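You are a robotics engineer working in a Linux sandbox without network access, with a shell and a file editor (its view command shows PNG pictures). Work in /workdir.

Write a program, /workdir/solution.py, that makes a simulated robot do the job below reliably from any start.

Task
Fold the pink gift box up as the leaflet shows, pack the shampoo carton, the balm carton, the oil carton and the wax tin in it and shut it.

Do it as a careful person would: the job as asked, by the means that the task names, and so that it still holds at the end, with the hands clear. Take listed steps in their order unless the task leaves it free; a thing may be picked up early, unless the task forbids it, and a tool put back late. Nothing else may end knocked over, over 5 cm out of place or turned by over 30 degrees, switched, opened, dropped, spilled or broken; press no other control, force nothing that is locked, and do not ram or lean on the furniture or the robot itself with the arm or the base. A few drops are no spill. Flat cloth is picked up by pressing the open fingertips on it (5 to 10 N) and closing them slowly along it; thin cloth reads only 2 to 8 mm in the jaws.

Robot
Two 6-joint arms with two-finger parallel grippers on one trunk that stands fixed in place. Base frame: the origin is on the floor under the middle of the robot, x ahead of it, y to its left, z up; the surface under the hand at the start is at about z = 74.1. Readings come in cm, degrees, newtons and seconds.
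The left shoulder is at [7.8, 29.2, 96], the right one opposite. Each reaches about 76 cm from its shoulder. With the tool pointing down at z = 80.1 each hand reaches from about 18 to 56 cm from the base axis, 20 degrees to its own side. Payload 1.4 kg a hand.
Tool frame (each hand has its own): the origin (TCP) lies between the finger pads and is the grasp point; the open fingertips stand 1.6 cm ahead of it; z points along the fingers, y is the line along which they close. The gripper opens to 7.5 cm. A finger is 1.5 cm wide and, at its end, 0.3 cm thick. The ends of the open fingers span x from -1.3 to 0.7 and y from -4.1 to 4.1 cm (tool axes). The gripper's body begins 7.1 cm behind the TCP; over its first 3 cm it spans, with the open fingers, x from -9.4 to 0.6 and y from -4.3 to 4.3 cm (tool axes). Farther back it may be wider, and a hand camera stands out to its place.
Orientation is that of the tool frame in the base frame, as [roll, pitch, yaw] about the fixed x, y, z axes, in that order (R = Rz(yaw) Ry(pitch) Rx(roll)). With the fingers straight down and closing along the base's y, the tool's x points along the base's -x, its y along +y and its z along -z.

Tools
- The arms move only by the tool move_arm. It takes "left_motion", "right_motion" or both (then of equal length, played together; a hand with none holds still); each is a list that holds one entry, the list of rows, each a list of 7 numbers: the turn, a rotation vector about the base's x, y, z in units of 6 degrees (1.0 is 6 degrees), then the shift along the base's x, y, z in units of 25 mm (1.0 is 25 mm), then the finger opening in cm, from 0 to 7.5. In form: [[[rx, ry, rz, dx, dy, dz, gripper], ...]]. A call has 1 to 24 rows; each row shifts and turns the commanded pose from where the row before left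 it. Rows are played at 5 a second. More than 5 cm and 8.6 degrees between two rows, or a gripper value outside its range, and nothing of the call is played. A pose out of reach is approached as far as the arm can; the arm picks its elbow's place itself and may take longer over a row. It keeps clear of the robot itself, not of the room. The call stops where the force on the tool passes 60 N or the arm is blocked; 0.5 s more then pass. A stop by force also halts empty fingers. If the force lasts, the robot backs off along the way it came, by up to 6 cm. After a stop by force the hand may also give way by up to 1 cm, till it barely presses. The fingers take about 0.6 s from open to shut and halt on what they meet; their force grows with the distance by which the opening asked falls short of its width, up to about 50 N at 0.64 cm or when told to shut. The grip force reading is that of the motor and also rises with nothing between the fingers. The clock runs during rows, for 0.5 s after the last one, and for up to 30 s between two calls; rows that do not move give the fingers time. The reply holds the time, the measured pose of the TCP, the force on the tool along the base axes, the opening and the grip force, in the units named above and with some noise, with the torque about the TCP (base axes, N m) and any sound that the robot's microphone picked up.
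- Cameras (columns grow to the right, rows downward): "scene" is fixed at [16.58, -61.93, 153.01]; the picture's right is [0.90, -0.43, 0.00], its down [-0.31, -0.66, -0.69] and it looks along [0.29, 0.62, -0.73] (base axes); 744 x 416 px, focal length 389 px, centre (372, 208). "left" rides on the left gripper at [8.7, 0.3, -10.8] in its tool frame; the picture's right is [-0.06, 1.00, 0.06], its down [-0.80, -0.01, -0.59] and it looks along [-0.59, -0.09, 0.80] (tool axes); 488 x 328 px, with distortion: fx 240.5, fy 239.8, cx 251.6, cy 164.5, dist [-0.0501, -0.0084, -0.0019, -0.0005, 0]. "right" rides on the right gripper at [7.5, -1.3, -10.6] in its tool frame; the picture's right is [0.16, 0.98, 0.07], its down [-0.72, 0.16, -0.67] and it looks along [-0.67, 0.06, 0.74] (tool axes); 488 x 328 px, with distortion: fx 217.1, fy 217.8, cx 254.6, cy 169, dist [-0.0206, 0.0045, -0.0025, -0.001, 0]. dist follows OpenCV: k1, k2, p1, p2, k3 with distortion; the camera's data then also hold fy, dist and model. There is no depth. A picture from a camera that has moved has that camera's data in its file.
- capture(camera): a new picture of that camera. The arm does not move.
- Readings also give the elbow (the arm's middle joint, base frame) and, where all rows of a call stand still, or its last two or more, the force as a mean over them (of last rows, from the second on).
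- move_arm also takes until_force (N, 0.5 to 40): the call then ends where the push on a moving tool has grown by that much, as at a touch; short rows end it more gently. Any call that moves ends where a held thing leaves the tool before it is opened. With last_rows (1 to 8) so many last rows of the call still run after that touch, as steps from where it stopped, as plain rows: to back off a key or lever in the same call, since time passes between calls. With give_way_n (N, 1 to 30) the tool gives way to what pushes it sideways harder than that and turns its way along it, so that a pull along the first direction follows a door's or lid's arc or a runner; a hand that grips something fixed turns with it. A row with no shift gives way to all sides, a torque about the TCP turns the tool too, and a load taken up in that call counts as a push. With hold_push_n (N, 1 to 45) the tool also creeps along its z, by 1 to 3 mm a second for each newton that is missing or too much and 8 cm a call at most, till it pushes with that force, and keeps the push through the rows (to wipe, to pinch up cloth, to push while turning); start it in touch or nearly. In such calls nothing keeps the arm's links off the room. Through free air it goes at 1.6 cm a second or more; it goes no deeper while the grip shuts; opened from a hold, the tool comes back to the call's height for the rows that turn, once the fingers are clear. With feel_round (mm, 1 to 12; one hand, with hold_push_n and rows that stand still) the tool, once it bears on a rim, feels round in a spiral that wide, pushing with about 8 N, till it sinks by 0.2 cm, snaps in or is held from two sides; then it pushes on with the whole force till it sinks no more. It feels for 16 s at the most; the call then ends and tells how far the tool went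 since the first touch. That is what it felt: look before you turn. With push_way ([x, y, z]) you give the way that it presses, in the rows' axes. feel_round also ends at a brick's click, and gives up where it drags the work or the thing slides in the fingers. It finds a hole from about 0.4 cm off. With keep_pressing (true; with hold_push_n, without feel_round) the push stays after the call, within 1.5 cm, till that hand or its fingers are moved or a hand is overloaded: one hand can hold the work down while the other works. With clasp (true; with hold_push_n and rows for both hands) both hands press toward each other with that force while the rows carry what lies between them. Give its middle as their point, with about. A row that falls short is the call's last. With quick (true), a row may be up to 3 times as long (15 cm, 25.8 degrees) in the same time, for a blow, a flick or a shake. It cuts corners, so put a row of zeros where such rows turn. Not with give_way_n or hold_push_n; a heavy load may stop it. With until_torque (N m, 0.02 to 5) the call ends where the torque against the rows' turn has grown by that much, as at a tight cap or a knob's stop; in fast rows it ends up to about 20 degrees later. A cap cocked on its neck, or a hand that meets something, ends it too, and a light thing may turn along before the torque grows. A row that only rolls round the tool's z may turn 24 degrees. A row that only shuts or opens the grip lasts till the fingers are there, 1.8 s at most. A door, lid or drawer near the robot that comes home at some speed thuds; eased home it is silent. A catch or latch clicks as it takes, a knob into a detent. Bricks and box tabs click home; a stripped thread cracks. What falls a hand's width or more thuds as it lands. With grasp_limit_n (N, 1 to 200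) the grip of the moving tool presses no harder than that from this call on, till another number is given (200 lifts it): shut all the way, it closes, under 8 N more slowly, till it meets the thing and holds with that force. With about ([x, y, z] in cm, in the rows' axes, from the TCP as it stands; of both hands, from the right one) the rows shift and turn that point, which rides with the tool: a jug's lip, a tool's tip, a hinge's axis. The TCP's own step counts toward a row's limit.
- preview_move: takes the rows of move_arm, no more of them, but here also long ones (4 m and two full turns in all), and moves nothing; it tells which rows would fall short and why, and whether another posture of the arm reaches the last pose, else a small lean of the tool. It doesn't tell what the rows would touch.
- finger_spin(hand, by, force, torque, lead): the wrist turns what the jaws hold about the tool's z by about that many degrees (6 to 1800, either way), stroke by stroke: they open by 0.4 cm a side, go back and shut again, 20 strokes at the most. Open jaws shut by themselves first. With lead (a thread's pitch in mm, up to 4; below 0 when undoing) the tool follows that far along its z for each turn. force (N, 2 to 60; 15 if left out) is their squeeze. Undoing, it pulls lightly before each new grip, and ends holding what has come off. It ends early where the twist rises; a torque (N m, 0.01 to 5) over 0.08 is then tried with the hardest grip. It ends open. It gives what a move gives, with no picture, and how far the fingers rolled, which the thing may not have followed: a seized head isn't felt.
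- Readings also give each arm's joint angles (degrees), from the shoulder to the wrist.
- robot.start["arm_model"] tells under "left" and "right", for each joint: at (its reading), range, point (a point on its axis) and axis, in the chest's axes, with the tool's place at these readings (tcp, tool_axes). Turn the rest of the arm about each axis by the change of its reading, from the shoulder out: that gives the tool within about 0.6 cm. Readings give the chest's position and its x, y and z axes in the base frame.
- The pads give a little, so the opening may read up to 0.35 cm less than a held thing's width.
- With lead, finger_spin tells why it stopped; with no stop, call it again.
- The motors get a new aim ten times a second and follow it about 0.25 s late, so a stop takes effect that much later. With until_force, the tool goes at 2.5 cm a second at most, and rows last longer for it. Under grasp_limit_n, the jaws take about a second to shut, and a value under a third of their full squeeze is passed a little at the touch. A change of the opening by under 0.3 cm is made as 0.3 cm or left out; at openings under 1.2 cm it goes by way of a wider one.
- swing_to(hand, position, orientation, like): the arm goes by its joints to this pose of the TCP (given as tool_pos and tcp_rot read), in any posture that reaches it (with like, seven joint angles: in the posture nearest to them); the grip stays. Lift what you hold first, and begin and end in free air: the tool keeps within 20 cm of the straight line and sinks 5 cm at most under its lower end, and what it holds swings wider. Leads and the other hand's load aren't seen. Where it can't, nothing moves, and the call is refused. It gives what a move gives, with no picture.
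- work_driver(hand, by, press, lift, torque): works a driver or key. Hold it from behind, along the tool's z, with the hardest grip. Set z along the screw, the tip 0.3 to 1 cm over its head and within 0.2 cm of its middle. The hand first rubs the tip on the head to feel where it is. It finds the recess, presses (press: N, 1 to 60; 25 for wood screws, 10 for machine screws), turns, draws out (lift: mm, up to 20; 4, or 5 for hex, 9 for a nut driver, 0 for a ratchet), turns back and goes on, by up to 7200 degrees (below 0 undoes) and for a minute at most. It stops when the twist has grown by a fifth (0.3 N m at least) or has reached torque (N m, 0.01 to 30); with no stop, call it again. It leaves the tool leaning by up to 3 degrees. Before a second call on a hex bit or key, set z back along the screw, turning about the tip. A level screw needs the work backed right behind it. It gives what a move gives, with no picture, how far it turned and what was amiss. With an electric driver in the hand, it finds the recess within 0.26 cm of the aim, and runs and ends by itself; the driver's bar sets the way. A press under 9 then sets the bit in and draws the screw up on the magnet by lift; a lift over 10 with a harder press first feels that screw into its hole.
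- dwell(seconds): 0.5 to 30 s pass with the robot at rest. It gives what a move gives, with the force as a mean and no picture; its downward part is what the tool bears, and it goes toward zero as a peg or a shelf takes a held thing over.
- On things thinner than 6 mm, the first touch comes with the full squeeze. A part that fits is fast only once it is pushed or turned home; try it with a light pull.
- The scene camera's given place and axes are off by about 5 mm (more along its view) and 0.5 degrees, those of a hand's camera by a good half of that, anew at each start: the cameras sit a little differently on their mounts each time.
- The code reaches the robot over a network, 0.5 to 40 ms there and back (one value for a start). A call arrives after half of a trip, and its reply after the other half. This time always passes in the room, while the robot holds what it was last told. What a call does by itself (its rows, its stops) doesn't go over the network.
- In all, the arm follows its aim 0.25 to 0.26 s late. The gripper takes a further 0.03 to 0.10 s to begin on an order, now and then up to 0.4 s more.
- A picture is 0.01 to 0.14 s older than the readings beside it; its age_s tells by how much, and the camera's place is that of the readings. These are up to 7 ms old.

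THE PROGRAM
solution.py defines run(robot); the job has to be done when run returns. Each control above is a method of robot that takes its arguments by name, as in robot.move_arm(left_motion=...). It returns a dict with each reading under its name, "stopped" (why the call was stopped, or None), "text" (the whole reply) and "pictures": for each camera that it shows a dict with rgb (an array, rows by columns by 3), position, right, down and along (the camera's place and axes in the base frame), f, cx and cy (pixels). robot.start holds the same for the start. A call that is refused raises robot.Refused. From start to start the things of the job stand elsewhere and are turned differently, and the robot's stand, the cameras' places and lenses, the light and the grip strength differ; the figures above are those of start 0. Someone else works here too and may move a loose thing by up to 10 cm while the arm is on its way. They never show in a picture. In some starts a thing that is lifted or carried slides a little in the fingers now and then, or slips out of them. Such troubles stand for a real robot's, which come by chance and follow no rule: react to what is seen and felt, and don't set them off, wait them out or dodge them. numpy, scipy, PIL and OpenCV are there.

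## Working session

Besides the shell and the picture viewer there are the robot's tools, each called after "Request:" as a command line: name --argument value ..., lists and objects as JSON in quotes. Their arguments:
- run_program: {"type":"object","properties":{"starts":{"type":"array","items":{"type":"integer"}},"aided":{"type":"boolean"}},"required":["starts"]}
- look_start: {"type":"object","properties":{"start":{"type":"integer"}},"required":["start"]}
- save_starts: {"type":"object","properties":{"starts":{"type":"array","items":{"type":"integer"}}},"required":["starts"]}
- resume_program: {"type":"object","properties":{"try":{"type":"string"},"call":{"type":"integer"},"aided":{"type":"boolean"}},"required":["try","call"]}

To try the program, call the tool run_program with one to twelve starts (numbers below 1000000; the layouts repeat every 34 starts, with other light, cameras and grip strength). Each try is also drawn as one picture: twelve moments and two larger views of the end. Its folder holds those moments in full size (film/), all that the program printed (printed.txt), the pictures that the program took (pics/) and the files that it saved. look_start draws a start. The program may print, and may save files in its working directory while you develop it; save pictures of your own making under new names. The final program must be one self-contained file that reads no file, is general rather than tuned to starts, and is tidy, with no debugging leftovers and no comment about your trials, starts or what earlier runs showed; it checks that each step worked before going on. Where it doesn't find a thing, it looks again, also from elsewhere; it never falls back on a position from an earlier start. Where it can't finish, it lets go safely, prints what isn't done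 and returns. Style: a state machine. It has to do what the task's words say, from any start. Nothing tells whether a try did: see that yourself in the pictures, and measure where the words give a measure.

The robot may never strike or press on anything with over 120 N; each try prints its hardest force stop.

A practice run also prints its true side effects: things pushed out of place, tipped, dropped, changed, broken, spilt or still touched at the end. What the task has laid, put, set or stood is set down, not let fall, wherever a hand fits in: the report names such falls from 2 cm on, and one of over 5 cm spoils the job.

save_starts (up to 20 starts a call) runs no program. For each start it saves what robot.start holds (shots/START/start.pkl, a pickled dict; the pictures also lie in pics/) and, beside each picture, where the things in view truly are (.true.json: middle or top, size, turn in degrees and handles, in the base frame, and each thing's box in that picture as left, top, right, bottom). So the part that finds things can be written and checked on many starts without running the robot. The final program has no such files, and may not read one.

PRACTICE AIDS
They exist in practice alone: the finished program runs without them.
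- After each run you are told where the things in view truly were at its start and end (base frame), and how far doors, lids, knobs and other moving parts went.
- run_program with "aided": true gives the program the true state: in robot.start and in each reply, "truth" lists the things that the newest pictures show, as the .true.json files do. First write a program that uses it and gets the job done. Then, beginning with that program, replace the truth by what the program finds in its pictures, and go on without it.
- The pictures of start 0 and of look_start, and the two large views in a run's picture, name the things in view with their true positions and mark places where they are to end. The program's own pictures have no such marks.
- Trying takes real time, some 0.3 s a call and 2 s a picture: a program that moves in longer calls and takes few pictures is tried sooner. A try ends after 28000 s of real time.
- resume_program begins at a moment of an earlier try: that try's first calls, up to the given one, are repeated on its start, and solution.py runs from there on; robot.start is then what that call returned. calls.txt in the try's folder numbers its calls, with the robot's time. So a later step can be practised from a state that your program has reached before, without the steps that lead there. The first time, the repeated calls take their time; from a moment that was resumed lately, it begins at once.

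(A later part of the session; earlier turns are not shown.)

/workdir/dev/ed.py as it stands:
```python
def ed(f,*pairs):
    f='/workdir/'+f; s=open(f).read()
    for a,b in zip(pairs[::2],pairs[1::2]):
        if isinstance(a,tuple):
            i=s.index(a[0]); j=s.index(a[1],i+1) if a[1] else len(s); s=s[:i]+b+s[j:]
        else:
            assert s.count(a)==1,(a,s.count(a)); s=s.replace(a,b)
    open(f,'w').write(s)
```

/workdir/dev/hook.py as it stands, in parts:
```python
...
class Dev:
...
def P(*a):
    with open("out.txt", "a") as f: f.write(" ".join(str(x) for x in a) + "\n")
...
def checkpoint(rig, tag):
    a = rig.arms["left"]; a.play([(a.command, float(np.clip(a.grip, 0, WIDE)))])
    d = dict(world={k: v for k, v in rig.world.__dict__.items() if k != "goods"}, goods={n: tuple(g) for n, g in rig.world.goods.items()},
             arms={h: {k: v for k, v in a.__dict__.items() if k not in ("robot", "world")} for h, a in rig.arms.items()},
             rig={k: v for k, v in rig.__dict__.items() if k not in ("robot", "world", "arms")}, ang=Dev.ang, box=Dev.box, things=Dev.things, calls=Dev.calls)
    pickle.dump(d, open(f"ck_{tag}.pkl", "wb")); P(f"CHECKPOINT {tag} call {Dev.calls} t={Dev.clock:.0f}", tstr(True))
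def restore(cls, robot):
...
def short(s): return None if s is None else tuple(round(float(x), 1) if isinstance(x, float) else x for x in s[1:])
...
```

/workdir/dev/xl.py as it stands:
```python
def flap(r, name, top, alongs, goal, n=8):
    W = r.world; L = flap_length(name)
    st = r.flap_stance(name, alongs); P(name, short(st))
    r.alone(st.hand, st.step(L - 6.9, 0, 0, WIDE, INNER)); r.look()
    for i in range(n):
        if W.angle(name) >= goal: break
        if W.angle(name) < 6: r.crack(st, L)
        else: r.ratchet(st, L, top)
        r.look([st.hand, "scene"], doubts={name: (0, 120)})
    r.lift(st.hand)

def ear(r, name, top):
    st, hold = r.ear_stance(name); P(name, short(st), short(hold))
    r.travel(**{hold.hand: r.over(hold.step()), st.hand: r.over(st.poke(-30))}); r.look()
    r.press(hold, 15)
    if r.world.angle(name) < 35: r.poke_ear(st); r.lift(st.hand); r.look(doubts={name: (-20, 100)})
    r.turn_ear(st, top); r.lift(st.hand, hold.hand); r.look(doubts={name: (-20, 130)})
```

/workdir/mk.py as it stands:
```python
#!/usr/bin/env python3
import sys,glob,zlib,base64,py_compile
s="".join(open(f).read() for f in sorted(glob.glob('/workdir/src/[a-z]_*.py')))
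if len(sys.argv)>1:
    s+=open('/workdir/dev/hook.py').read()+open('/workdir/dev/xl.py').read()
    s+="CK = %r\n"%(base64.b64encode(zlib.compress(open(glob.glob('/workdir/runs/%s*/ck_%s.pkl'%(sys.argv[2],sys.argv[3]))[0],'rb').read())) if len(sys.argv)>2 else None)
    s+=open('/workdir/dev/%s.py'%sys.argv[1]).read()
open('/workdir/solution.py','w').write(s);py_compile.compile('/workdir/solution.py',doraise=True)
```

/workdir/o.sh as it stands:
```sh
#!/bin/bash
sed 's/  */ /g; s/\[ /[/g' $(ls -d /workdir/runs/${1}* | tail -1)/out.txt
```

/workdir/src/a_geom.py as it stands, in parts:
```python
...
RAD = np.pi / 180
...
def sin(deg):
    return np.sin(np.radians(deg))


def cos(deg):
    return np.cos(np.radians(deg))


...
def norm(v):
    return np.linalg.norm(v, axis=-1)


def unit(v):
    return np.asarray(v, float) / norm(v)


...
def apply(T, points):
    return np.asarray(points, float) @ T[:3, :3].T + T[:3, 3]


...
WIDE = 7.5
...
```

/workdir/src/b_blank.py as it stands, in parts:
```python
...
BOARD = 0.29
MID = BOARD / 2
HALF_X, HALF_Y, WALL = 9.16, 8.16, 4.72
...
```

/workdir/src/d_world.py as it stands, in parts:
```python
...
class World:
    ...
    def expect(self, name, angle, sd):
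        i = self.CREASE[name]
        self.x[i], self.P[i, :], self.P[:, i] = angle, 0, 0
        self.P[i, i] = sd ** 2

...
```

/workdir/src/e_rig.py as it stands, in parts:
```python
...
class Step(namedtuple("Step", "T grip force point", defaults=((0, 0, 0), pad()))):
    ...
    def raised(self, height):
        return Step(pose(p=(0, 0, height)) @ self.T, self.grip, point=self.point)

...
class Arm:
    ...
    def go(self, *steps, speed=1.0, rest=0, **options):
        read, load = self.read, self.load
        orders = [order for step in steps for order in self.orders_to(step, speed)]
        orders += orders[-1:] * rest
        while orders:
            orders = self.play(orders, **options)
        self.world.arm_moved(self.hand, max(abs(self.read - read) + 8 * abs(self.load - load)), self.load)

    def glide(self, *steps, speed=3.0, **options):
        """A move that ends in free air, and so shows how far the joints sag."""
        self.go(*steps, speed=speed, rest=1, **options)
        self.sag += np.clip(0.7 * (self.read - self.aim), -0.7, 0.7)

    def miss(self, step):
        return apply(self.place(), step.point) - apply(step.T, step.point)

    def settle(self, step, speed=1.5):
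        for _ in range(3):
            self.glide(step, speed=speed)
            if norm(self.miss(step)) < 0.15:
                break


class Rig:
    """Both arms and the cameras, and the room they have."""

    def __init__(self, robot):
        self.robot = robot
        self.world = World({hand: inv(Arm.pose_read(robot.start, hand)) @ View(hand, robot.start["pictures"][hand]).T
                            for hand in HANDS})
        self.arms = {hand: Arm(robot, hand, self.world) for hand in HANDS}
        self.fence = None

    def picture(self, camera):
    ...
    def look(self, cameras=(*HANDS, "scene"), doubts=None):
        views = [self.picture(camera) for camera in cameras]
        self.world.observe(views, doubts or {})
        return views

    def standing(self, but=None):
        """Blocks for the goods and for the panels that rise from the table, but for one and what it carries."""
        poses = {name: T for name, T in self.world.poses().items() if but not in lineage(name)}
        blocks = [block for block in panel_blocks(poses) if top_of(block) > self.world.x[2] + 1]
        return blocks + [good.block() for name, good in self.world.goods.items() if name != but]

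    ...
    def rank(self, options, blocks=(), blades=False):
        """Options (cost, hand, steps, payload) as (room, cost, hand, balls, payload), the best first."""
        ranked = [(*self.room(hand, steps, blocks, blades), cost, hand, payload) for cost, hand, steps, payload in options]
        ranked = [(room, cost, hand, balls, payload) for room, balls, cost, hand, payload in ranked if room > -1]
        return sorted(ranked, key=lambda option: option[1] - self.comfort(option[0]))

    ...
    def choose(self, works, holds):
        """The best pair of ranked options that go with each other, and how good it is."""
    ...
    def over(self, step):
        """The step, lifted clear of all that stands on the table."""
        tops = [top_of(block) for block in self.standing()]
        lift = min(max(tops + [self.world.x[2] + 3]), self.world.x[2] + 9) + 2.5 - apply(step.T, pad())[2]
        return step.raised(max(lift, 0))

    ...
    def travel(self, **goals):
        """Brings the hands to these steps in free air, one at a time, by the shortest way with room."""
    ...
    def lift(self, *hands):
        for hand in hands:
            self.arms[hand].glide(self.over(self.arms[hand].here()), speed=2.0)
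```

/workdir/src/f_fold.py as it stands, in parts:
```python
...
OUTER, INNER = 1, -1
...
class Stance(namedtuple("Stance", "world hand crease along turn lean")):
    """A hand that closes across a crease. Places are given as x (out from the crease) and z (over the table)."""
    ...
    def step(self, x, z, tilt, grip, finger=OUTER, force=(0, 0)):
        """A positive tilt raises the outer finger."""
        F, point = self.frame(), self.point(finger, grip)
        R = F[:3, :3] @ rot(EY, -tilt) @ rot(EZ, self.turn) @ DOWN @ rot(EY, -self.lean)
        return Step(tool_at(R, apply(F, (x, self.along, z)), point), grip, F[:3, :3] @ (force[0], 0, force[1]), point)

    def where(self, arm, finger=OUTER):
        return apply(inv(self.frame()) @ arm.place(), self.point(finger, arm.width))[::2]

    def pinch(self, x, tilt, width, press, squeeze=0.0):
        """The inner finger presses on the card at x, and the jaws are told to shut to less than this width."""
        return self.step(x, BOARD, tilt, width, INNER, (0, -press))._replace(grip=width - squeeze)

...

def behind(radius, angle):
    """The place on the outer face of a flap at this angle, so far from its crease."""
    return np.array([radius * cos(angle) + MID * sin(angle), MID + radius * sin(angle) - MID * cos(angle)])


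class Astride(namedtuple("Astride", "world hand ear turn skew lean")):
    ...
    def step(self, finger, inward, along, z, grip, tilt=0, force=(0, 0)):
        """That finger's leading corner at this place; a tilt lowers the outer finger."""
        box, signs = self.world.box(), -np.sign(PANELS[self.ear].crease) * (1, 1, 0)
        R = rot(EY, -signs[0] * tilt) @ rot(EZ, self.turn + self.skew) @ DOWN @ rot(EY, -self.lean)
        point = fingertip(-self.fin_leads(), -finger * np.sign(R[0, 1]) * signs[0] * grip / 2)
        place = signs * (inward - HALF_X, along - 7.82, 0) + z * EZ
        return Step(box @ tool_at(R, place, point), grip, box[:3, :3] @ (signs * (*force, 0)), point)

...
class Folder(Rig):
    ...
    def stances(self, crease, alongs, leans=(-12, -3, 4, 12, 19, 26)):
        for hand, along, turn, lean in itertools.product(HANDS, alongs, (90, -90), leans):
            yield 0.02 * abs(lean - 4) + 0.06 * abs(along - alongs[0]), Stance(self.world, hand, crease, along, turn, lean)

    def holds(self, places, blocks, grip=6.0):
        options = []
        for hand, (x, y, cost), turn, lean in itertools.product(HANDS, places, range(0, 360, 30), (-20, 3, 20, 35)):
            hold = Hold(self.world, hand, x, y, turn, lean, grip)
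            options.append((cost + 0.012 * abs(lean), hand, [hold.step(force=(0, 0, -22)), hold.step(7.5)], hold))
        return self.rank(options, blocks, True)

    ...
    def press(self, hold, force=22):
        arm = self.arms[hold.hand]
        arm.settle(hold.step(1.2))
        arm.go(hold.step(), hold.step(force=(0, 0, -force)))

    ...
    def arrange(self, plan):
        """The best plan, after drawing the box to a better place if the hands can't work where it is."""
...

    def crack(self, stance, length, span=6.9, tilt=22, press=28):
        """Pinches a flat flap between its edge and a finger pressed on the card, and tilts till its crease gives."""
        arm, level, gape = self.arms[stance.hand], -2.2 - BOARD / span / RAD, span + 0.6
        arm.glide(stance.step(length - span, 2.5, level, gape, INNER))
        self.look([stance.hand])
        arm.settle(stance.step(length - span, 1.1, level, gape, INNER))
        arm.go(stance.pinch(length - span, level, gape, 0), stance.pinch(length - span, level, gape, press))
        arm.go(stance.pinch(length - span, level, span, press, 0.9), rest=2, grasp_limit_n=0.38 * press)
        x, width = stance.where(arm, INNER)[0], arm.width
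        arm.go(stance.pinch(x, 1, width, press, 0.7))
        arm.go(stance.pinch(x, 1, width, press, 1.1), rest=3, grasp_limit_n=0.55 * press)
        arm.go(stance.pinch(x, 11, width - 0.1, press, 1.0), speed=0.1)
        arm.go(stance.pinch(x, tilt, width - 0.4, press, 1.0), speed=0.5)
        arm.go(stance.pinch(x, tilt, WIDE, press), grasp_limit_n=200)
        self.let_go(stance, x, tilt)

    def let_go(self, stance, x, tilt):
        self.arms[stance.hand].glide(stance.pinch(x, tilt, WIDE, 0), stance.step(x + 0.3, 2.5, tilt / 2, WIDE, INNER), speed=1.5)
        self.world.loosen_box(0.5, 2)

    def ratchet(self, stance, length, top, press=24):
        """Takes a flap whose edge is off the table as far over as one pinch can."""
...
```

```bash
cd /workdir; ./o.sh | cut -c1-150
```

```text
front ear- ('right', 'front ear-', 90, 0, 36) ('left', 0, 16.0, 330, 3, 6.0)
 r [-4.3 -7.8 2.1] m [0.5 0.8 0.8] F [1 0 1] g3.5/0 fe-=96 s-=89
 r [-7.7 -11.7 1.5] m [-0. 0.2 0.2] F [0 -1 0] g3.5/0 fe-=47
 look#5 c308 lrs sup 0.85 [-0.9 -1.4 0.4 -2.4] fe-:49/47
 r [-6.7 -5.4 2.5] m [-0.3 0.5 0.3] F [1 2 -2] g3.3/0 fe-=132 s-=86
 r [-8.9 -5.3 2.3] m [0. -0.7 0.1] F [0 4 -2] g0.6/14 fe-=172 s-=90
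 r [-5.8 -9.2 2.5] m [0.1 0.2 0.3] F [0 -1 1] g5.0/0 fe-=92 s-=87
 look#7 c321 lrs sup 0.86 [-0.9 -1.4 0.4 -2.4] fe-:92/92
front ear+ ('right', 'front ear+', 90, 0, 36) ('left', 0, 16.0, 60, 3, 6.0)
 r [4.8 -8.1 1.6] m [-0.1 0.5 0.3] F [-3 0 0] g3.5/0 fe+=92
 r [7.8 -11.8 1.5] m [0.2 0.2 0.2] F [0 -1 0] g3.5/0 fe+=45
 look#10 c339 lrs sup 0.77 [-0.9 -1.4 0.3 -2.4] fe+:46/45
 r [7.3 -6. 2.7] m [0.9 -0. 0.5] F [2 2 -1] g3.3/0 s+=79 fe+=134
 r [8.8 -5.7 2.6] m [-0.1 -1.1 0.4] F [0 5 -2] g0.6/14 s+=89 fe+=172
 r [5.9 -9.3 2.4] m [0. 0.2 0.2] F [-1 0 1] g4.9/0 s+=86 fe+=92
 look#12 c352 lrs sup 0.87 [-0.8 -1.4 0.3 -2.4] fe+:95/92
back ear- ('left', 'back ear-', -90, 0, 36) ('right', 0, -16.0, 0, 3, 6.0)
 l [-4.2 7.9 2.2] m [0.6 -0.7 0.9] F [1 -2 -2] g3.5/0 be-=90 s-=90
 l [-7.5 11.9 1.5] m [0.1 -0.1 0.2] F [1 2 0] g3.5/0 be-=44
 look#15 c371 lrs sup 0.88 [-0.8 -1.5 0.3 -2.5] be-:46/44
 l [-6.6 6. 2.3] m [-0.2 0. 0.1] F [1 -2 0] g3.2/0 be-=127 s-=86
 l [-8.9 5.7 2. ] m [0. 1.1 -0.2] F [0 -4 0] g0.5/14 be-=172 s-=90
 l [-6. 9.4 2. ] m [-0.1 -0. -0.2] F [0 0 -1] g4.9/0 be-=92 s-=87
 look#17 c382 lrs sup 0.89 [-0.8 -1.5 0.3 -2.6] be-:91/92
 r [-2.4 -0.6 0.7] m [2.5 2.1 0.4] F [-2 -1 -11] g6.0/0 box=37.5,-3.6,-11,t0
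 look#19 c405 lrs sup 0.85 [-0.9 -1.5 0.2 -2. ] fe-:96/92
 look#20 c416 lrs sup 0.86 [-0.9 -1.4 0.2 -2. ] fe-:96/92
back ear+ ('left', 'back ear+', -90, 12, 36) ('right', 0, -16.0, 330, 3, 6.0)
 l [4.6 8. 1.8] m [-0.2 -0.6 0.5] F [2 -2 -1] g3.5/0 be+=89 s+=84
 l [7.7 12. 2. ] m [0.1 0. 0.7] F [5 1 -1] g3.5/0 be+=43 s+=82
 look#23 c435 lrs sup 0.85 [-0.8 -1.5 0.2 -2. ] be+:45/43
 l [7.3 5.8 2.8] m [0.9 -0.2 0.6] F [0 0 -1] g3.3/0 be+=133 s+=79
 l [8.9 6. 2.7] m [0.1 1.4 0.5] F [2 -5 -2] g0.8/39 be+=172 s+=89
 l [5.6 9.3 2. ] m [-0.4 -0.1 -0.2] F [0 0 0] g4.8/0 be+=93 s+=87
 look#25 c448 lrs sup 0.83 [-0.8 -1.5 0.2 -2. ] be-:96/92 be+:92/93
CHECKPOINT ears call 449 t=599 be-=92 fe-=92 s-=87 be+=93 s+=87 fe+=92 box=37.3,-3.8,-11,t0
('right', 'inner', 0, 90, -3)
CHECKPOINT front call 455 t=605 be-=92 fe-=92 s-=87 be+=93 s+=87 fe+=92 box=37.3,-3.8,-11,t0
 r [-0. -13.6 2.7] m [-0. -0.1 0.2] F [1 -2 -1] g5.0/0 
 look#27 c457 r sup 0.85 [-0.8 -1.5 0.2 -2. ] 
 r [-0.1 -13.5 1.3] m [-0.1 -0. 0.2] F [0 0 -1] g5.0/0 
 r [-0.1 -13.4 1.1] m [-0.1 0.1 -0. ] F [-1 -1 1] g5.0/0 
 r [0. -13.5 1. ] m [0. -0. -0.1] F [1 0 -1] g5.0/0 
 r [-0.1 -13.9 -0.1] m [-0.1 -0.4 -0.4] F [1 -6 -28] g4.9/0 
 r [0.1 -14.1 -0. ] m [0.1 -0.6 -0.3] F [2 -1 -27] g4.8/8 
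 r [0.1 -13.6 0. ] m [0.1 0.3 -0.3] F [1 -1 -24] g4.1/4 
 r [0.1 -13.4 0. ] m [0.1 0.5 -0.3] F [0 -3 -23] g3.7/1 
 r [-0. -13.3 -0. ] m [-0. 0.6 -0.3] F [1 0 -24] g3.7/0 
 r [0. -13.3 -0.1] m [0. 0.6 -0.4] F [2 0 -25] g3.3/0 
 r [0.1 -14. 0.1] m [0.1 -0.1 -0.2] F [2 0 -23] g7.4/0 
 r [0.1 -14.1 2.6] m [0.1 0.1 0.1] F [-1 0 1] g7.5/0 
CHECKPOINT inner call 469 t=622 be-=92 fe-=92 s-=87 be+=93 s+=87 fe+=92 box=37.3,-3.9,-11,t0
END call 469 t=622 be-=92 fe-=92 s-=87 be+=93 s+=87 fe+=92 box=37.3,-3.9,-11,t0
```

```bash
cd /workdir; python3 - <<'E'
exec(open('dev/ed.py').read())
ed('src/f_fold.py',("    def crack(","    def let_go("),'''    def catch_edge(self, stance, length, span, press):
        """Pinches a flat flap between its edge and a finger pressed on the card; tells where that finger is."""
        arm, x, level, gape = self.arms[stance.hand], length - span, -BOARD / span / RAD, span + 0.6
        arm.glide(stance.step(x, 2.5, level - 2, gape, INNER))
        self.look([stance.hand])
        arm.settle(stance.step(x, 1.1, level - 2, gape, INNER))
        arm.go(stance.pinch(x, level - 2, gape, 0), stance.pinch(x, level - 2, gape, 5), speed=0.3)
        arm.go(stance.pinch(x, level - 3, gape, press))
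        arm.go(stance.pinch(x, level - 3, span, press, 1.0), rest=1, grasp_limit_n=0.42 * press)
        arm.go(*[stance.pinch(x, level + more, span, press, 1.0) for more in np.arange(-2.6, 3, 0.4)])
        return stance.where(arm, INNER)[0]

    def crack(self, stance, length, span=6.9, end=6.1, tilt=24, press=28):
        """Lifts a flat flap by its edge till its crease gives; the inner finger slides, which keeps the pinch tight."""
        arm = self.arms[stance.hand]
        x = self.catch_edge(stance, length, span, press)
        width = arm.width
        slide = max(width - end, 0.4)
        arm.go(*[stance.pinch(x + share * slide * 0.7, angle, width - share * slide, press, 0.15)
                 for angle, share in ((1, 0.3), (1, 0.3), (1, 0.35), (4, 0.45), (7, 0.55), (10, 0.65), (13, 0.75), (tilt, 1))],
               speed=0.2, grasp_limit_n=press)
        arm.go(stance.pinch(x, tilt, width + 0.6, press), grasp_limit_n=200)
        self.let_go(stance, x, tilt)

''')
E
cat > dev/x1.py <<'E'
def main(robot):
    r = restore(Folder, robot); Dev.verbose = 2
    st = Stance(r.world, "right", "inner", 0, 90, -3)
    r.crack(st, 4.41, 5.1, 4.3)
    checkpoint(r, "inner")
E
./mk.py x1 030 front
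```

```text
(no output)
```

Request:
resume_program --try "030_start14" --call 455 --aided true

```text
start 14: the program ran to its end; ended at 623 s after 11 calls; force stops 0; side effects: none; picture: runs/031_start14/film.png
truly, at the start (base frame, cm): pink gift box middle [39.6, -3.4, 74.2], turned -9.0 degrees; shampoo carton middle [37.3, -35.5, 75.2], turned -90.0 degrees; pink gift box inside top [39.6, -3.3, 74.4], turned -9.0 degrees; balm carton middle [54.0, 34.3, 75.1], turned 18.0 degrees; oil carton middle [52.1, -31.5, 75.1], turned -6.0 degrees; wax tin middle [44.3, 46.0, 75.2], turned -179.0 degrees; pink gift box left lid wing middle [32.6, 18.8, 74.2], turned to 0.0 degrees (shut 90.0, open 0.0); pink gift box lid middle [42.9, 16.8, 74.2], turned to 0.0 degrees (shut 90.0, open 0.0); pink gift box left back ear middle [29.9, 8.8, 74.2], turned to 0.0 degrees (shut 90.0, open 0.0); pink gift box lid flap middle [44.4, 26.3, 74.2], turned to 0.0 degrees (shut 90.0, open 0.0); pink gift box back wall middle [41.3, 7.0, 74.2], turned to -0.0 degrees (shut 90.0, open 0.0); pink gift box left front ear middle [26.5, -12.2, 74.2], turned to -0.0 degrees (shut 90.0, open 0.0); pink gift box wall top middle [37.5, -16.5, 74.2], turned to -0.0 degrees (shut 90.0, open 0.0); pink gift box right lid wing middle [53.3, 15.5, 74.2], turned to 0.0 degrees (shut 90.0, open 0.0); pink gift box front wall middle [37.9, -13.8, 74.2], turned to -0.0 degrees (shut 90.0, open 0.0); pink gift box inner wall middle [37.0, -19.1, 74.2], turned to 0.0 degrees (shut 90.0, open 0.0)
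truly, at the end (base frame, cm): pink gift box middle [37.3, -3.9, 74.2], turned -11.0 degrees; shampoo carton middle [37.3, -35.5, 75.2], turned -90.0 degrees; pink gift box inside top [37.3, -3.8, 74.4], turned -11.0 degrees; balm carton middle [54.0, 34.3, 75.1], turned 18.0 degrees; oil carton middle [52.1, -31.5, 75.1], turned -6.0 degrees; wax tin middle [44.3, 46.0, 75.2], turned -179.0 degrees; pink gift box inner wall middle [34.3, -19.5, 74.4], turned to 4.6 degrees (shut 90.0, open 0.0); pink gift box wall top middle [34.8, -16.9, 74.2], turned to 0.4 degrees (shut 90.0, open 0.0); pink gift box front wall middle [35.3, -14.3, 74.2], turned to -0.1 degrees (shut 90.0, open 0.0); pink gift box left front ear middle [29.6, -10.3, 76.8], turned to 91.9 degrees (shut 90.0, open 0.0); pink gift box right front ear middle [42.1, -12.7, 76.7], turned to 91.8 degrees (shut 90.0, open 0.0); pink gift box left side middle [28.2, -2.2, 76.6], turned to 86.7 degrees (shut 90.0, open 0.0); pink gift box right side middle [46.4, -5.7, 76.6], turned to 87.1 degrees (shut 90.0, open 0.0); pink gift box lid flap middle [43.0, 25.6, 74.2], turned to 0.0 degrees (shut 90.0, open 0.0); pink gift box left back ear middle [32.2, 4.9, 76.7], turned to 92.4 degrees (shut 90.0, open 0.0); pink gift box right back ear middle [45.2, 2.4, 76.7], turned to 92.8 degrees (shut 90.0, open 0.0)
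truly, parts that move: pink gift box left lid wing turns from 90 (shut) to 0 (open) degrees: 0 at the start, 0 to 0 on the way, 0 at the end; pink gift box lid turns from 90 (shut) to 0 (open) degrees: 0 at the start, 0 to 0.1 on the way, 0.1 at the end; pink gift box left back ear turns from 90 (shut) to 0 (open) degrees: 0 at the start, -34.8 to 172 on the way, 92.4 at the end; pink gift box lid flap turns from 90 (shut) to 0 (open) degrees: 0 at the start, 0 to 0 on the way, 0 at the end; pink gift box back wall turns from 90 (shut) to 0 (open) degrees: -0 at the start, -0.1 to 0.1 on the way, -0.1 at the end; pink gift box left front ear turns from 90 (shut) to 0 (open) degrees: -0 at the start, -34.7 to 172 on the way, 91.9 at the end; pink gift box wall top turns from 90 (shut) to 0 (open) degrees: -0 at the start, -0 to 6.2 on the way, 0.4 at the end; pink gift box right lid wing turns from 90 (shut) to 0 (open) degrees: 0 at the start, 0 to 0.2 on the way, 0.2 at the end
```

```bash
cd /workdir; ./o.sh | cut -c1-150
```

```text
 r [-0. -12.9 2.8] m [-0. -0. 0.3] F [1 0 0] g5.7/0 
 look#0 c457 r sup 0.92 [-0.8 -1.5 0.2 -2. ] 
 r [-0.1 -12.9 1.2] m [-0.1 -0. 0.1] F [0 0 0] g5.7/0 
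 r [-0. -12.8 0.4] m [-0. 0. 0.1] F [2 0 -7] g5.7/0 
 r [-0.1 -13.2 -0. ] m [-0.1 -0.3 -0.3] F [0 -6 -27] g5.6/0 
 r [0.1 -13.5 -0. ] m [0.1 -0.6 -0.3] F [0 -2 -25] g5.1/11 
 r [0. -13.2 -0. ] m [0. -0.3 -0.3] F [0 2 -26] g4.8/7 inner=3
 r [-0. -13.6 0.2] m [-0. 0.1 -0.1] F [1 2 -28] g4.6/26 rim=6 inner=22
 r [-0.1 -13.3 0.1] m [-0.1 0. -0.2] F [-1 -1 -26] g5.2/0 rim=0 inner=5
 r [-0. -13.7 2.4] m [-0. -0. -0.1] F [0 -1 0] g7.5/0 
CHECKPOINT inner call 466 t=623 be-=92 fe-=92 inner=5 s-=87 be+=93 s+=87 fe+=92 box=37.3,-3.9,-11,t0
END call 466 t=623 be-=92 fe-=92 inner=5 s-=87 be+=93 s+=87 fe+=92 box=37.3,-3.9,-11,t0
```

```bash
cd /workdir; cat > dev/x1.py <<'E'
def main(robot):
    r = restore(Folder, robot); Dev.verbose = 1; W = r.world
    st = Stance(r.world, "right", "inner", 0, 90, 12); arm = r.arms["right"]
    x = r.catch_edge(st, 4.41, 6.9, 24); w = arm.width
    for t in (3, 6, 10, 15, 20, 25, 30):
        arm.go(st.pinch(x, t, arm.width - 0.1, 24, 0.8), speed=0.3)
    arm.go(st.pinch(x, 30, WIDE, 24), grasp_limit_n=200); r.let_go(st, x, 30)
    for i in range(3):
        r.look(["right", "scene"], doubts={"inner": (0, 120)})
        W.expect("inner", Dev.ang["inner"] + Dev.ang["rim"], 2)
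        r.ratchet(st, 4.41, 170)
        checkpoint(r, "in%d" % i)
E
./mk.py x1 031 inner
```

```text
(no output)
```

Request:
resume_program --try "031_start14" --call 466 --aided true

```text
start 14: the program ran to its end; ended at 680 s after 50 calls; force stops 0; side effects: none; picture: runs/032_start14/film.png
truly, at the start (base frame, cm): pink gift box middle [39.6, -3.4, 74.2], turned -9.0 degrees; shampoo carton middle [37.3, -35.5, 75.2], turned -90.0 degrees; pink gift box inside top [39.6, -3.3, 74.4], turned -9.0 degrees; balm carton middle [54.0, 34.3, 75.1], turned 18.0 degrees; oil carton middle [52.1, -31.5, 75.1], turned -6.0 degrees; wax tin middle [44.3, 46.0, 75.2], turned -179.0 degrees; pink gift box left lid wing middle [32.6, 18.8, 74.2], turned to 0.0 degrees (shut 90.0, open 0.0); pink gift box lid middle [42.9, 16.8, 74.2], turned to 0.0 degrees (shut 90.0, open 0.0); pink gift box left back ear middle [29.9, 8.8, 74.2], turned to 0.0 degrees (shut 90.0, open 0.0); pink gift box lid flap middle [44.4, 26.3, 74.2], turned to 0.0 degrees (shut 90.0, open 0.0); pink gift box back wall middle [41.3, 7.0, 74.2], turned to -0.0 degrees (shut 90.0, open 0.0); pink gift box left front ear middle [26.5, -12.2, 74.2], turned to -0.0 degrees (shut 90.0, open 0.0); pink gift box wall top middle [37.5, -16.5, 74.2], turned to -0.0 degrees (shut 90.0, open 0.0); pink gift box right lid wing middle [53.3, 15.5, 74.2], turned to 0.0 degrees (shut 90.0, open 0.0); pink gift box front wall middle [37.9, -13.8, 74.2], turned to -0.0 degrees (shut 90.0, open 0.0); pink gift box inner wall middle [37.0, -19.1, 74.2], turned to 0.0 degrees (shut 90.0, open 0.0)
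truly, at the end (base frame, cm): pink gift box middle [37.4, -3.2, 74.2], turned -11.0 degrees; shampoo carton middle [37.3, -35.5, 75.2], turned -90.0 degrees; pink gift box inside top [37.4, -3.0, 74.4], turned -11.0 degrees; balm carton middle [54.0, 34.3, 75.1], turned 18.0 degrees; oil carton middle [52.1, -31.5, 75.1], turned -6.0 degrees; wax tin middle [44.3, 46.0, 75.2], turned -179.0 degrees; pink gift box inner wall middle [34.5, -18.2, 75.7], turned to 38.0 degrees (shut 90.0, open 0.0); pink gift box wall top middle [34.9, -16.2, 74.2], turned to 1.4 degrees (shut 90.0, open 0.0); pink gift box front wall middle [35.4, -13.5, 74.2], turned to 0.0 degrees (shut 90.0, open 0.0); pink gift box right front ear middle [42.2, -11.9, 76.7], turned to 92.1 degrees (shut 90.0, open 0.0); pink gift box left front ear middle [29.7, -9.6, 76.8], turned to 91.4 degrees (shut 90.0, open 0.0); pink gift box right side middle [46.5, -4.9, 76.6], turned to 87.8 degrees (shut 90.0, open 0.0); pink gift box left side middle [28.3, -1.4, 76.6], turned to 86.7 degrees (shut 90.0, open 0.0); pink gift box right back ear middle [45.3, 3.2, 76.7], turned to 92.3 degrees (shut 90.0, open 0.0); pink gift box left back ear middle [32.3, 5.7, 76.7], turned to 92.0 degrees (shut 90.0, open 0.0); pink gift box lid flap middle [43.0, 26.4, 74.2], turned to 0.0 degrees (shut 90.0, open 0.0)
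truly, parts that move: pink gift box left lid wing turns from 90 (shut) to 0 (open) degrees: 0 at the start, 0 to 0 on the way, 0 at the end; pink gift box lid turns from 90 (shut) to 0 (open) degrees: 0 at the start, 0 to 0 on the way, 0 at the end; pink gift box left back ear turns from 90 (shut) to 0 (open) degrees: 0 at the start, 0 to 92.4 on the way, 92 at the end; pink gift box lid flap turns from 90 (shut) to 0 (open) degrees: 0 at the start, 0 to 0 on the way, 0 at the end; pink gift box back wall turns from 90 (shut) to 0 (open) degrees: -0 at the start, -0.1 to -0 on the way, -0 at the end; pink gift box left front ear turns from 90 (shut) to 0 (open) degrees: -0 at the start, -0 to 91.9 on the way, 91.4 at the end; pink gift box wall top turns from 90 (shut) to 0 (open) degrees: -0 at the start, -0 to 13.6 on the way, 1.4 at the end; pink gift box right lid wing turns from 90 (shut) to 0 (open) degrees: 0 at the start, 0 to 0 on the way, 0 at the end
```

```bash
cd /workdir; ./o.sh | cut -c1-150
```

```text
 look#0 c468 r sup 0.89 [-0.9 -1.8 0.3 -1.9] inner:0/5
 r [0. -11.4 0.1] m [0. -0.4 -0.2] F [1 0 -23] g6.0/13 rim=2 inner=8 box=37.2,-4.2,-11,t0
 r [0.1 -11.9 0.1] m [0.1 -0. -0.2] F [0 2 -22] g6.0/11 rim=4 inner=11
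 r [0.1 -11.9 0.1] m [0.1 -0.1 -0.2] F [1 2 -21] g5.9/9 rim=7 inner=14
 r [0.1 -11.9 0.2] m [0.1 -0.1 -0.1] F [0 2 -21] g5.9/6 rim=10 inner=17
 r [0.1 -12. 0.1] m [0.1 -0.1 -0.2] F [0 2 -21] g5.7/14 rim=12 inner=21
 r [0. -12. 0.2] m [0. -0.1 -0.1] F [1 2 -22] g5.6/10 rim=14 inner=25
 r [0. -12. 0.1] m [0. -0.2 -0.1] F [-1 2 -20] g5.2/12 rim=11 inner=32
 r [0.1 -12.3 0.2] m [0.1 -0.4 -0.1] F [0 0 -21] g7.4/0 rim=0 inner=11
 look#1 c486 rs sup 0.89 [-0.8 -1.6 0.3 -1.9] inner:11/11
 r [-0.2 -11.2 0.2] m [-0.2 -0.4 -0.1] F [0 1 -23] g6.2/16 rim=7 inner=30
 r [-0.2 -11.4 0.2] m [-0.2 -0.5 -0.1] F [1 2 -23] g5.8/9 rim=11 inner=45
 r [-0.1 -11.5 0.1] m [-0.1 -0.6 -0.1] F [-1 0 -21] g7.4/0 rim=1 inner=19 box=37.4,-3.1,-11,t0
CHECKPOINT in0 call 494 t=656 be-=92 fe-=91 rim=1 inner=19 s-=87 be+=92 s+=87 fe+=91 box=37.4,-3.1,-11,t0
 look#2 c496 rs sup 0.86 [-0.7 -1.6 0.3 -1.8] inner:20/19
 r [-0.3 -10.8 0.1] m [-0.3 -0.1 -0.2] F [0 2 -21] g6.3/8 rim=7 inner=39
 r [-0.3 -10.8 0.2] m [-0.3 -0.1 -0.1] F [1 0 -21] g5.5/9 inner=63
 r [-0.2 -11. 0.1] m [-0.2 -0.2 -0.2] F [2 1 -21] g7.4/0 rim=1 inner=28
CHECKPOINT in1 call 505 t=668 be-=92 fe-=91 rim=1 inner=28 s-=87 be+=92 s+=88 fe+=92 box=37.4,-3.2,-11,t0
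 look#3 c507 rs sup 0.85 [-0.7 -1.5 0.3 -1.8] inner:28/28
 r [-0.4 -10.7 0.1] m [-0.4 -0.2 -0.2] F [2 1 -22] g6.1/7 rim=4 inner=50
 r [-0.5 -10.7 0.1] m [-0.5 -0.2 -0.2] F [0 0 -18] g4.9/6 inner=73
 r [-0.4 -11.5 0.3] m [-0.4 -1. -0. ] F [2 0 -22] g4.7/8 rim=2 inner=76
 r [-0.3 -11.4 0.2] m [-0.3 -0.9 -0.1] F [-1 0 -22] g7.4/0 inner=38
CHECKPOINT in2 call 516 t=680 be-=92 fe-=91 rim=1 inner=38 s-=87 be+=92 s+=88 fe+=92 box=37.4,-3.2,-11,t0
END call 516 t=680 be-=92 fe-=91 rim=1 inner=38 s-=87 be+=92 s+=88 fe+=92 box=37.4,-3.2,-11,t0
```

```bash
cd /workdir; python3 - <<'E'
exec(open('dev/ed.py').read())
ed('src/e_rig.py','''

class Rig:''','''
    def follow(self, steps, push, most, stride=0.8):
        """Pushes along closely spaced steps, as hard as it takes up to a limit; tells whether it got to the end."""
        places = np.array([apply(step.T, step.point) for step in steps])
        ways = np.gradient(places, axis=0)
        along = np.append(0, np.cumsum(norm(np.diff(places, axis=0))))
        done, stalls = 0.0, 0
        while done < along[-1] - 0.5 * stride and stalls < 3:
            i = min(np.searchsorted(along, done + stride), len(steps) - 1)
            self.go(steps[i]._replace(force=steps[i].force + push * unit(ways[i])), speed=0.5)
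            got = along[np.argmin([norm(self.miss(step)) for step in steps])]
            push = np.clip(push + 2.5 * (along[i] - got), 0, most)
            stalls, done = stalls + (push == most and got < done + 0.1), got
        return stalls < 3


class Rig:''')
ed('src/f_fold.py','''

def behind(''','''
    def scoop(self, length, angle, slant, overlap=1.5):
        """The slanted outer finger under the edge of a flap at this angle, and later behind it."""
        steep = max(angle, 90 - slant)
        x, z = behind(length, angle) - overlap * np.array([cos(steep), sin(steep)])
        inward = -np.interp(steep - angle, (0, 25), (0, 4))
        return self.step(x, max(z, 0.1), -slant, 3.0, force=(inward * cos(angle), inward * sin(angle)))

    def roll(self, wall, over):
        """The inner fingertip behind the inner wall, when the front wall and the roll over it are at these angles."""
        x, z = behind(WALL, wall) + 0.66 * np.array([cos(wall + over / 2), sin(wall + over / 2)]) + behind(3.0, wall + over) - MID
        tilt = np.interp(over, (90, 170), (-20, 0))
        grip = max((np.interp(over, (60, 120), (0.8, MID)) - x) / cos(tilt), 0.95 if over > 90 else 1.5)
        return self.step(x, z, tilt, grip, INNER)


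def behind(''')
open('src/f_fold.py','a').write('''
    def front_stance(self, keys):
        places = [(x, y, 0.1 * abs(x)) for x in (0, -3, 3) for y in (1, 4)]

        def plan():
            works = self.rank([(cost, s.hand, keys(s), s) for cost, s in self.stances("front", (0, -2, 2))], self.standing("front"))
            return self.choose(works, self.holds(places, self.standing()))

        return self.arrange(plan)
''')
E
cat > dev/x1.py <<'E'
def main(robot):
    r = restore(Folder, robot); Dev.verbose = 1; W = r.world
    st = Stance(r.world, "right", "rim", 0, 90, 12); arm = r.arms["right"]
    r.crack(st, 5.07, 6.9, 6.1, 28)
    r.lift("right"); r.look(doubts={"rim": (0, 30)}); checkpoint(r, "rim")
    st, hold = r.front_stance(lambda s: [s.scoop(11, 0, 25).raised(6), s.scoop(11, 0, 25), s.scoop(9.7, 95, 25), s.roll(40, 0), s.roll(90, 0), s.roll(90, 90), s.roll(90, 180)])
    P(short(st), short(hold)); arm = r.arms[st.hand]
    r.travel(**{hold.hand: r.over(hold.step()), st.hand: r.over(st.scoop(11, 0, 25))}); r.look(); r.press(hold, 24)
    arm.settle(st.scoop(11.2, 0, 25).raised(0.5))
    arm.go(st.step(10.6, 0, -25, 3, force=(0, -2)))
    arm.follow([st.scoop(9.7, a, 25) for a in range(6, 96)], 1, 8, 1.3)
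    arm.go(*[st.scoop(9.7, a, 25).raised(0) for a in (80, 60, 45)], st.scoop(11.5, 40, 25).raised(0))
    r.lift(st.hand); r.look(doubts={"front": (0, 70)}); checkpoint(r, "up")
    arm.settle(st.roll(30, 0).raised(5)); arm.settle(st.roll(30, 0).raised(1.5))
    arm.go(*[st.roll(a, 0) for a in (55, 70, 85)])
    P(arm.follow([st.roll(90, a) for a in range(0, 151, 2)], 4, 14))
    checkpoint(r, "rolled"); r.picture("scene")
    for f in (8, 15, 25, 40):
        arm.go(st.roll(90, 180)._replace(grip=0), speed=0.3, rest=3, grasp_limit_n=f)
    arm.go(st.roll(90, 150), st.roll(90, 120), speed=0.3)
    r.look()
E
./mk.py x1 030 front
```

```text
(no output)
```

Request:
resume_program --try "030_start14" --call 455 --aided true

```text
start 14: the program ran to its end; ended at 693 s after 70 calls; force stops 0; side effects: care box is still touched; care box roll is still touched; care box inner is still touched; picture: runs/033_start14/film.png
truly, at the start (base frame, cm): pink gift box middle [39.6, -3.4, 74.2], turned -9.0 degrees; shampoo carton middle [37.3, -35.5, 75.2], turned -90.0 degrees; pink gift box inside top [39.6, -3.3, 74.4], turned -9.0 degrees; balm carton middle [54.0, 34.3, 75.1], turned 18.0 degrees; oil carton middle [52.1, -31.5, 75.1], turned -6.0 degrees; wax tin middle [44.3, 46.0, 75.2], turned -179.0 degrees; pink gift box left lid wing middle [32.6, 18.8, 74.2], turned to 0.0 degrees (shut 90.0, open 0.0); pink gift box lid middle [42.9, 16.8, 74.2], turned to 0.0 degrees (shut 90.0, open 0.0); pink gift box left back ear middle [29.9, 8.8, 74.2], turned to 0.0 degrees (shut 90.0, open 0.0); pink gift box lid flap middle [44.4, 26.3, 74.2], turned to 0.0 degrees (shut 90.0, open 0.0); pink gift box back wall middle [41.3, 7.0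, 74.2], turned to -0.0 degrees (shut 90.0, open 0.0); pink gift box left front ear middle [26.5, -12.2, 74.2], turned to -0.0 degrees (shut 90.0, open 0.0); pink gift box wall top middle [37.5, -16.5, 74.2], turned to -0.0 degrees (shut 90.0, open 0.0); pink gift box right lid wing middle [53.3, 15.5, 74.2], turned to 0.0 degrees (shut 90.0, open 0.0); pink gift box front wall middle [37.9, -13.8, 74.2], turned to -0.0 degrees (shut 90.0, open 0.0); pink gift box inner wall middle [37.0, -19.1, 74.2], turned to 0.0 degrees (shut 90.0, open 0.0)
truly, at the end (base frame, cm): pink gift box middle [37.3, -3.9, 74.2], turned -11.0 degrees; shampoo carton middle [37.3, -35.5, 75.2], turned -90.0 degrees; balm carton middle [54.0, 34.3, 75.1], turned 18.0 degrees; oil carton middle [52.1, -31.5, 75.1], turned -6.0 degrees; wax tin middle [44.3, 46.0, 75.2], turned -179.0 degrees; pink gift box inner wall middle [36.3, -9.0, 79.6], turned to 11.7 degrees (shut 90.0, open 0.0); pink gift box wall top middle [35.9, -11.5, 79.1], turned to 66.9 degrees (shut 90.0, open 0.0); pink gift box left back ear middle [32.3, 4.9, 76.7], turned to 92.4 degrees (shut 90.0, open 0.0); pink gift box front wall middle [35.8, -11.9, 76.6], turned to 90.5 degrees (shut 90.0, open 0.0); pink gift box back wall middle [39.3, 6.5, 74.2], turned to 0.0 degrees (shut 90.0, open 0.0); pink gift box left side middle [28.2, -2.2, 76.6], turned to 88.2 degrees (shut 90.0, open 0.0); pink gift box right front ear middle [42.1, -12.6, 76.7], turned to 92.1 degrees (shut 90.0, open 0.0); pink gift box left front ear middle [29.7, -10.3, 76.7], turned to 92.1 degrees (shut 90.0, open 0.0); pink gift box right back ear middle [45.2, 2.5, 76.7], turned to 92.8 degrees (shut 90.0, open 0.0); pink gift box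 right side middle [46.4, -5.6, 76.6], turned to 88.3 degrees (shut 90.0, open 0.0); pink gift box lid middle [41.1, 16.3, 74.2], turned to -0.0 degrees (shut 90.0, open 0.0)
truly, parts that move: pink gift box left lid wing turns from 90 (shut) to 0 (open) degrees: 0 at the start, 0 to 0 on the way, 0 at the end; pink gift box lid turns from 90 (shut) to 0 (open) degrees: 0 at the start, 0 to 0 on the way, -0 at the end; pink gift box left back ear turns from 90 (shut) to 0 (open) degrees: 0 at the start, 0 to 92.4 on the way, 92.4 at the end; pink gift box lid flap turns from 90 (shut) to 0 (open) degrees: 0 at the start, 0 to 0 on the way, 0 at the end; pink gift box back wall turns from 90 (shut) to 0 (open) degrees: -0 at the start, -0.1 to -0 on the way, 0 at the end; pink gift box left front ear turns from 90 (shut) to 0 (open) degrees: -0 at the start, -0 to 94.1 on the way, 92.1 at the end; pink gift box wall top turns from 90 (shut) to 0 (open) degrees: -0 at the start, -0 to 76.1 on the way, 66.9 at the end; pink gift box right lid wing turns from 90 (shut) to 0 (open) degrees: 0 at the start, 0 to 0 on the way, 0 at the end
```

```bash
cd /workdir; ./o.sh | cut -c1-150
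```

```text
 look#0 c457 r sup 0.90 [-0.8 -1.5 0.3 -2. ] 
 r [-0.4 -11.4 -0. ] m [-0.4 -0.4 -0.3] F [0 1 -25] g6.4/9 rim=2 inner=2
 r [-0.3 -11.6 0.2] m [-0.3 0.4 -0.1] F [0 2 -26] g6.0/5 rim=16 inner=23
 r [-0.3 -11.5 0.2] m [-0.3 0.1 -0.1] F [0 0 -24] g6.9/0 rim=1 inner=5
 look#1 c469 lrs sup 0.94 [-0.8 -1.5 0.3 -2. ] rim:4/1 inner:0/5
CHECKPOINT rim call 470 t=625 be-=92 fe-=92 rim=1 inner=5 s-=87 be+=93 s+=87 fe+=92 box=37.3,-3.9,-11,t0
('right', 'front', 0, 90, 4) ('left', -3, 4, 300, 35, 6.0)
 look#2 c475 lrs sup 0.89 [-0.8 -1.6 0.2 -2. ] inner:0/5
 r [-0.3 -17.9 1.2] m [-0.3 -1. -0.3] F [0 7 0] g3.1/3 rim=5 inner=10
 r [-0.3 -17.7 2. ] m [-0.3 -1.1 -0.3] F [0 7 0] g3.1/3 rim=8 front=3 inner=12
 r [-0.3 -17.3 2.9] m [-0.3 -1. -0. ] F [-1 8 -1] g3.1/4 rim=12 front=5 inner=17
 r [-0.3 -16.6 4. ] m [-0.3 -0.7 0.2] F [0 8 -1] g3.1/2 rim=17 front=7 inner=23
 r [-0.2 -14.7 5.3] m [-0.2 0.5 0.6] F [0 5 -1] g3.1/2 rim=37 front=9 inner=26
 r [-0.2 -13.4 6.3] m [-0.2 0.4 0.1] F [0 3 1] g3.1/1 rim=43 front=18
 r [-0.2 -12.3 7.2] m [-0.2 0.1 0. ] F [0 3 2] g3.1/1 front=28 inner=24
 r [-0.3 -10.8 8. ] m [-0.3 0.3 0.2] F [3 3 1] g3.1/1 rim=41 front=41 inner=22
 r [-0.1 -9.5 8.4] m [-0.1 -0. 0.2] F [2 2 -1] g3.1/0 front=51
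 r [-0.1 -7.8 8.6] m [-0.1 0.2 0.3] F [0 1 -1] g3.1/1 front=62
 r [0.2 -16.3 6. ] m [0.2 0.1 -0.1] F [-1 -1 0] g3.0/0 rim=21 front=28 inner=11
 look#3 c495 lrs sup 0.79 [-0.8 -1.6 0.2 -2. ] rim:4/21 front:43/28 inner:0/11
CHECKPOINT up call 496 t=662 be-=92 fe-=92 rim=21 front=28 inner=11 s-=87 be+=93 s+=87 fe+=92 box=37.3,-3.9,-11,t0
 r [-0.1 -10. 8.3] m [-0.1 -0.9 -0.2] F [0 2 1] g1.5/0 rim=29 front=60 inner=15
 r [-0.1 -6.9 8.5] m [-0.1 0.6 0. ] F [-1 1 0] g1.5/0 front=80
 r [0.1 -5.5 8.6] m [0.1 0.8 0.6] F [2 2 -3] g2.9/0 rim=33 front=84 inner=17
 r [0.2 -4.9 8.2] m [0.2 0.8 0.7] F [1 0 -3] g3.5/0 rim=37 inner=19
 r [0.2 -4.4 7.9] m [0.2 0.9 0.7] F [0 0 -3] g3.8/1 rim=39 front=87 inner=21
 r [0.3 -4.1 7.5] m [0.3 1. 0.7] F [1 -1 -4] g4.1/1 rim=42
 r [0.4 -3.9 7. ] m [0.4 1. 0.8] F [0 0 -5] g4.1/1 rim=47 inner=24
 r [0.3 -3.8 6.9] m [0.3 1. 1.1] F [2 1 -8] g4.1/0 front=89
 r [0.3 -3.6 7. ] m [0.3 1.2 1.1] F [2 1 -10] g4.1/0 inner=22
 r [0.3 -3.5 6.9] m [0.3 1.2 1.4] F [-1 -1 -14] g4.1/0 front=91
 r [0.3 -3.5 6.9] m [0.3 1.2 1.3] F [1 1 -15] g4.1/0 inner=20
 r [0.3 -3.5 6.9] m [0.3 1.3 1.3] F [1 0 -15] g4.1/0 rim=49
False
CHECKPOINT rolled call 516 t=682 be-=92 fe-=92 rim=49 front=91 inner=19 s-=87 be+=93 s+=87 fe+=92 box=37.3,-3.9,-11,t0
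 r [0.2 -6.2 5.1] m [0.2 1.1 3.3] F [2 2 -14] g1.0/5 fe-=94 rim=71 inner=16
 r [0.3 -6.7 5.1] m [0.3 0.7 3.2] F [1 2 -14] g0.0/26 rim=76 inner=13 fe+=94
 r [0.4 -3.9 6.2] m [0.4 1. 2.4] F [2 1 -9] g3.6/0 fe-=92 rim=67 fe+=92
 look#4 c525 lrs sup 0.47 [-0.8 -1.5 0.2 -2. ] rim:21/67 front:28/90
END call 525 t=693 be-=92 fe-=92 rim=67 front=90 inner=12 s-=88 be+=93 s+=88 fe+=92 box=37.3,-3.9,-11,t0
```

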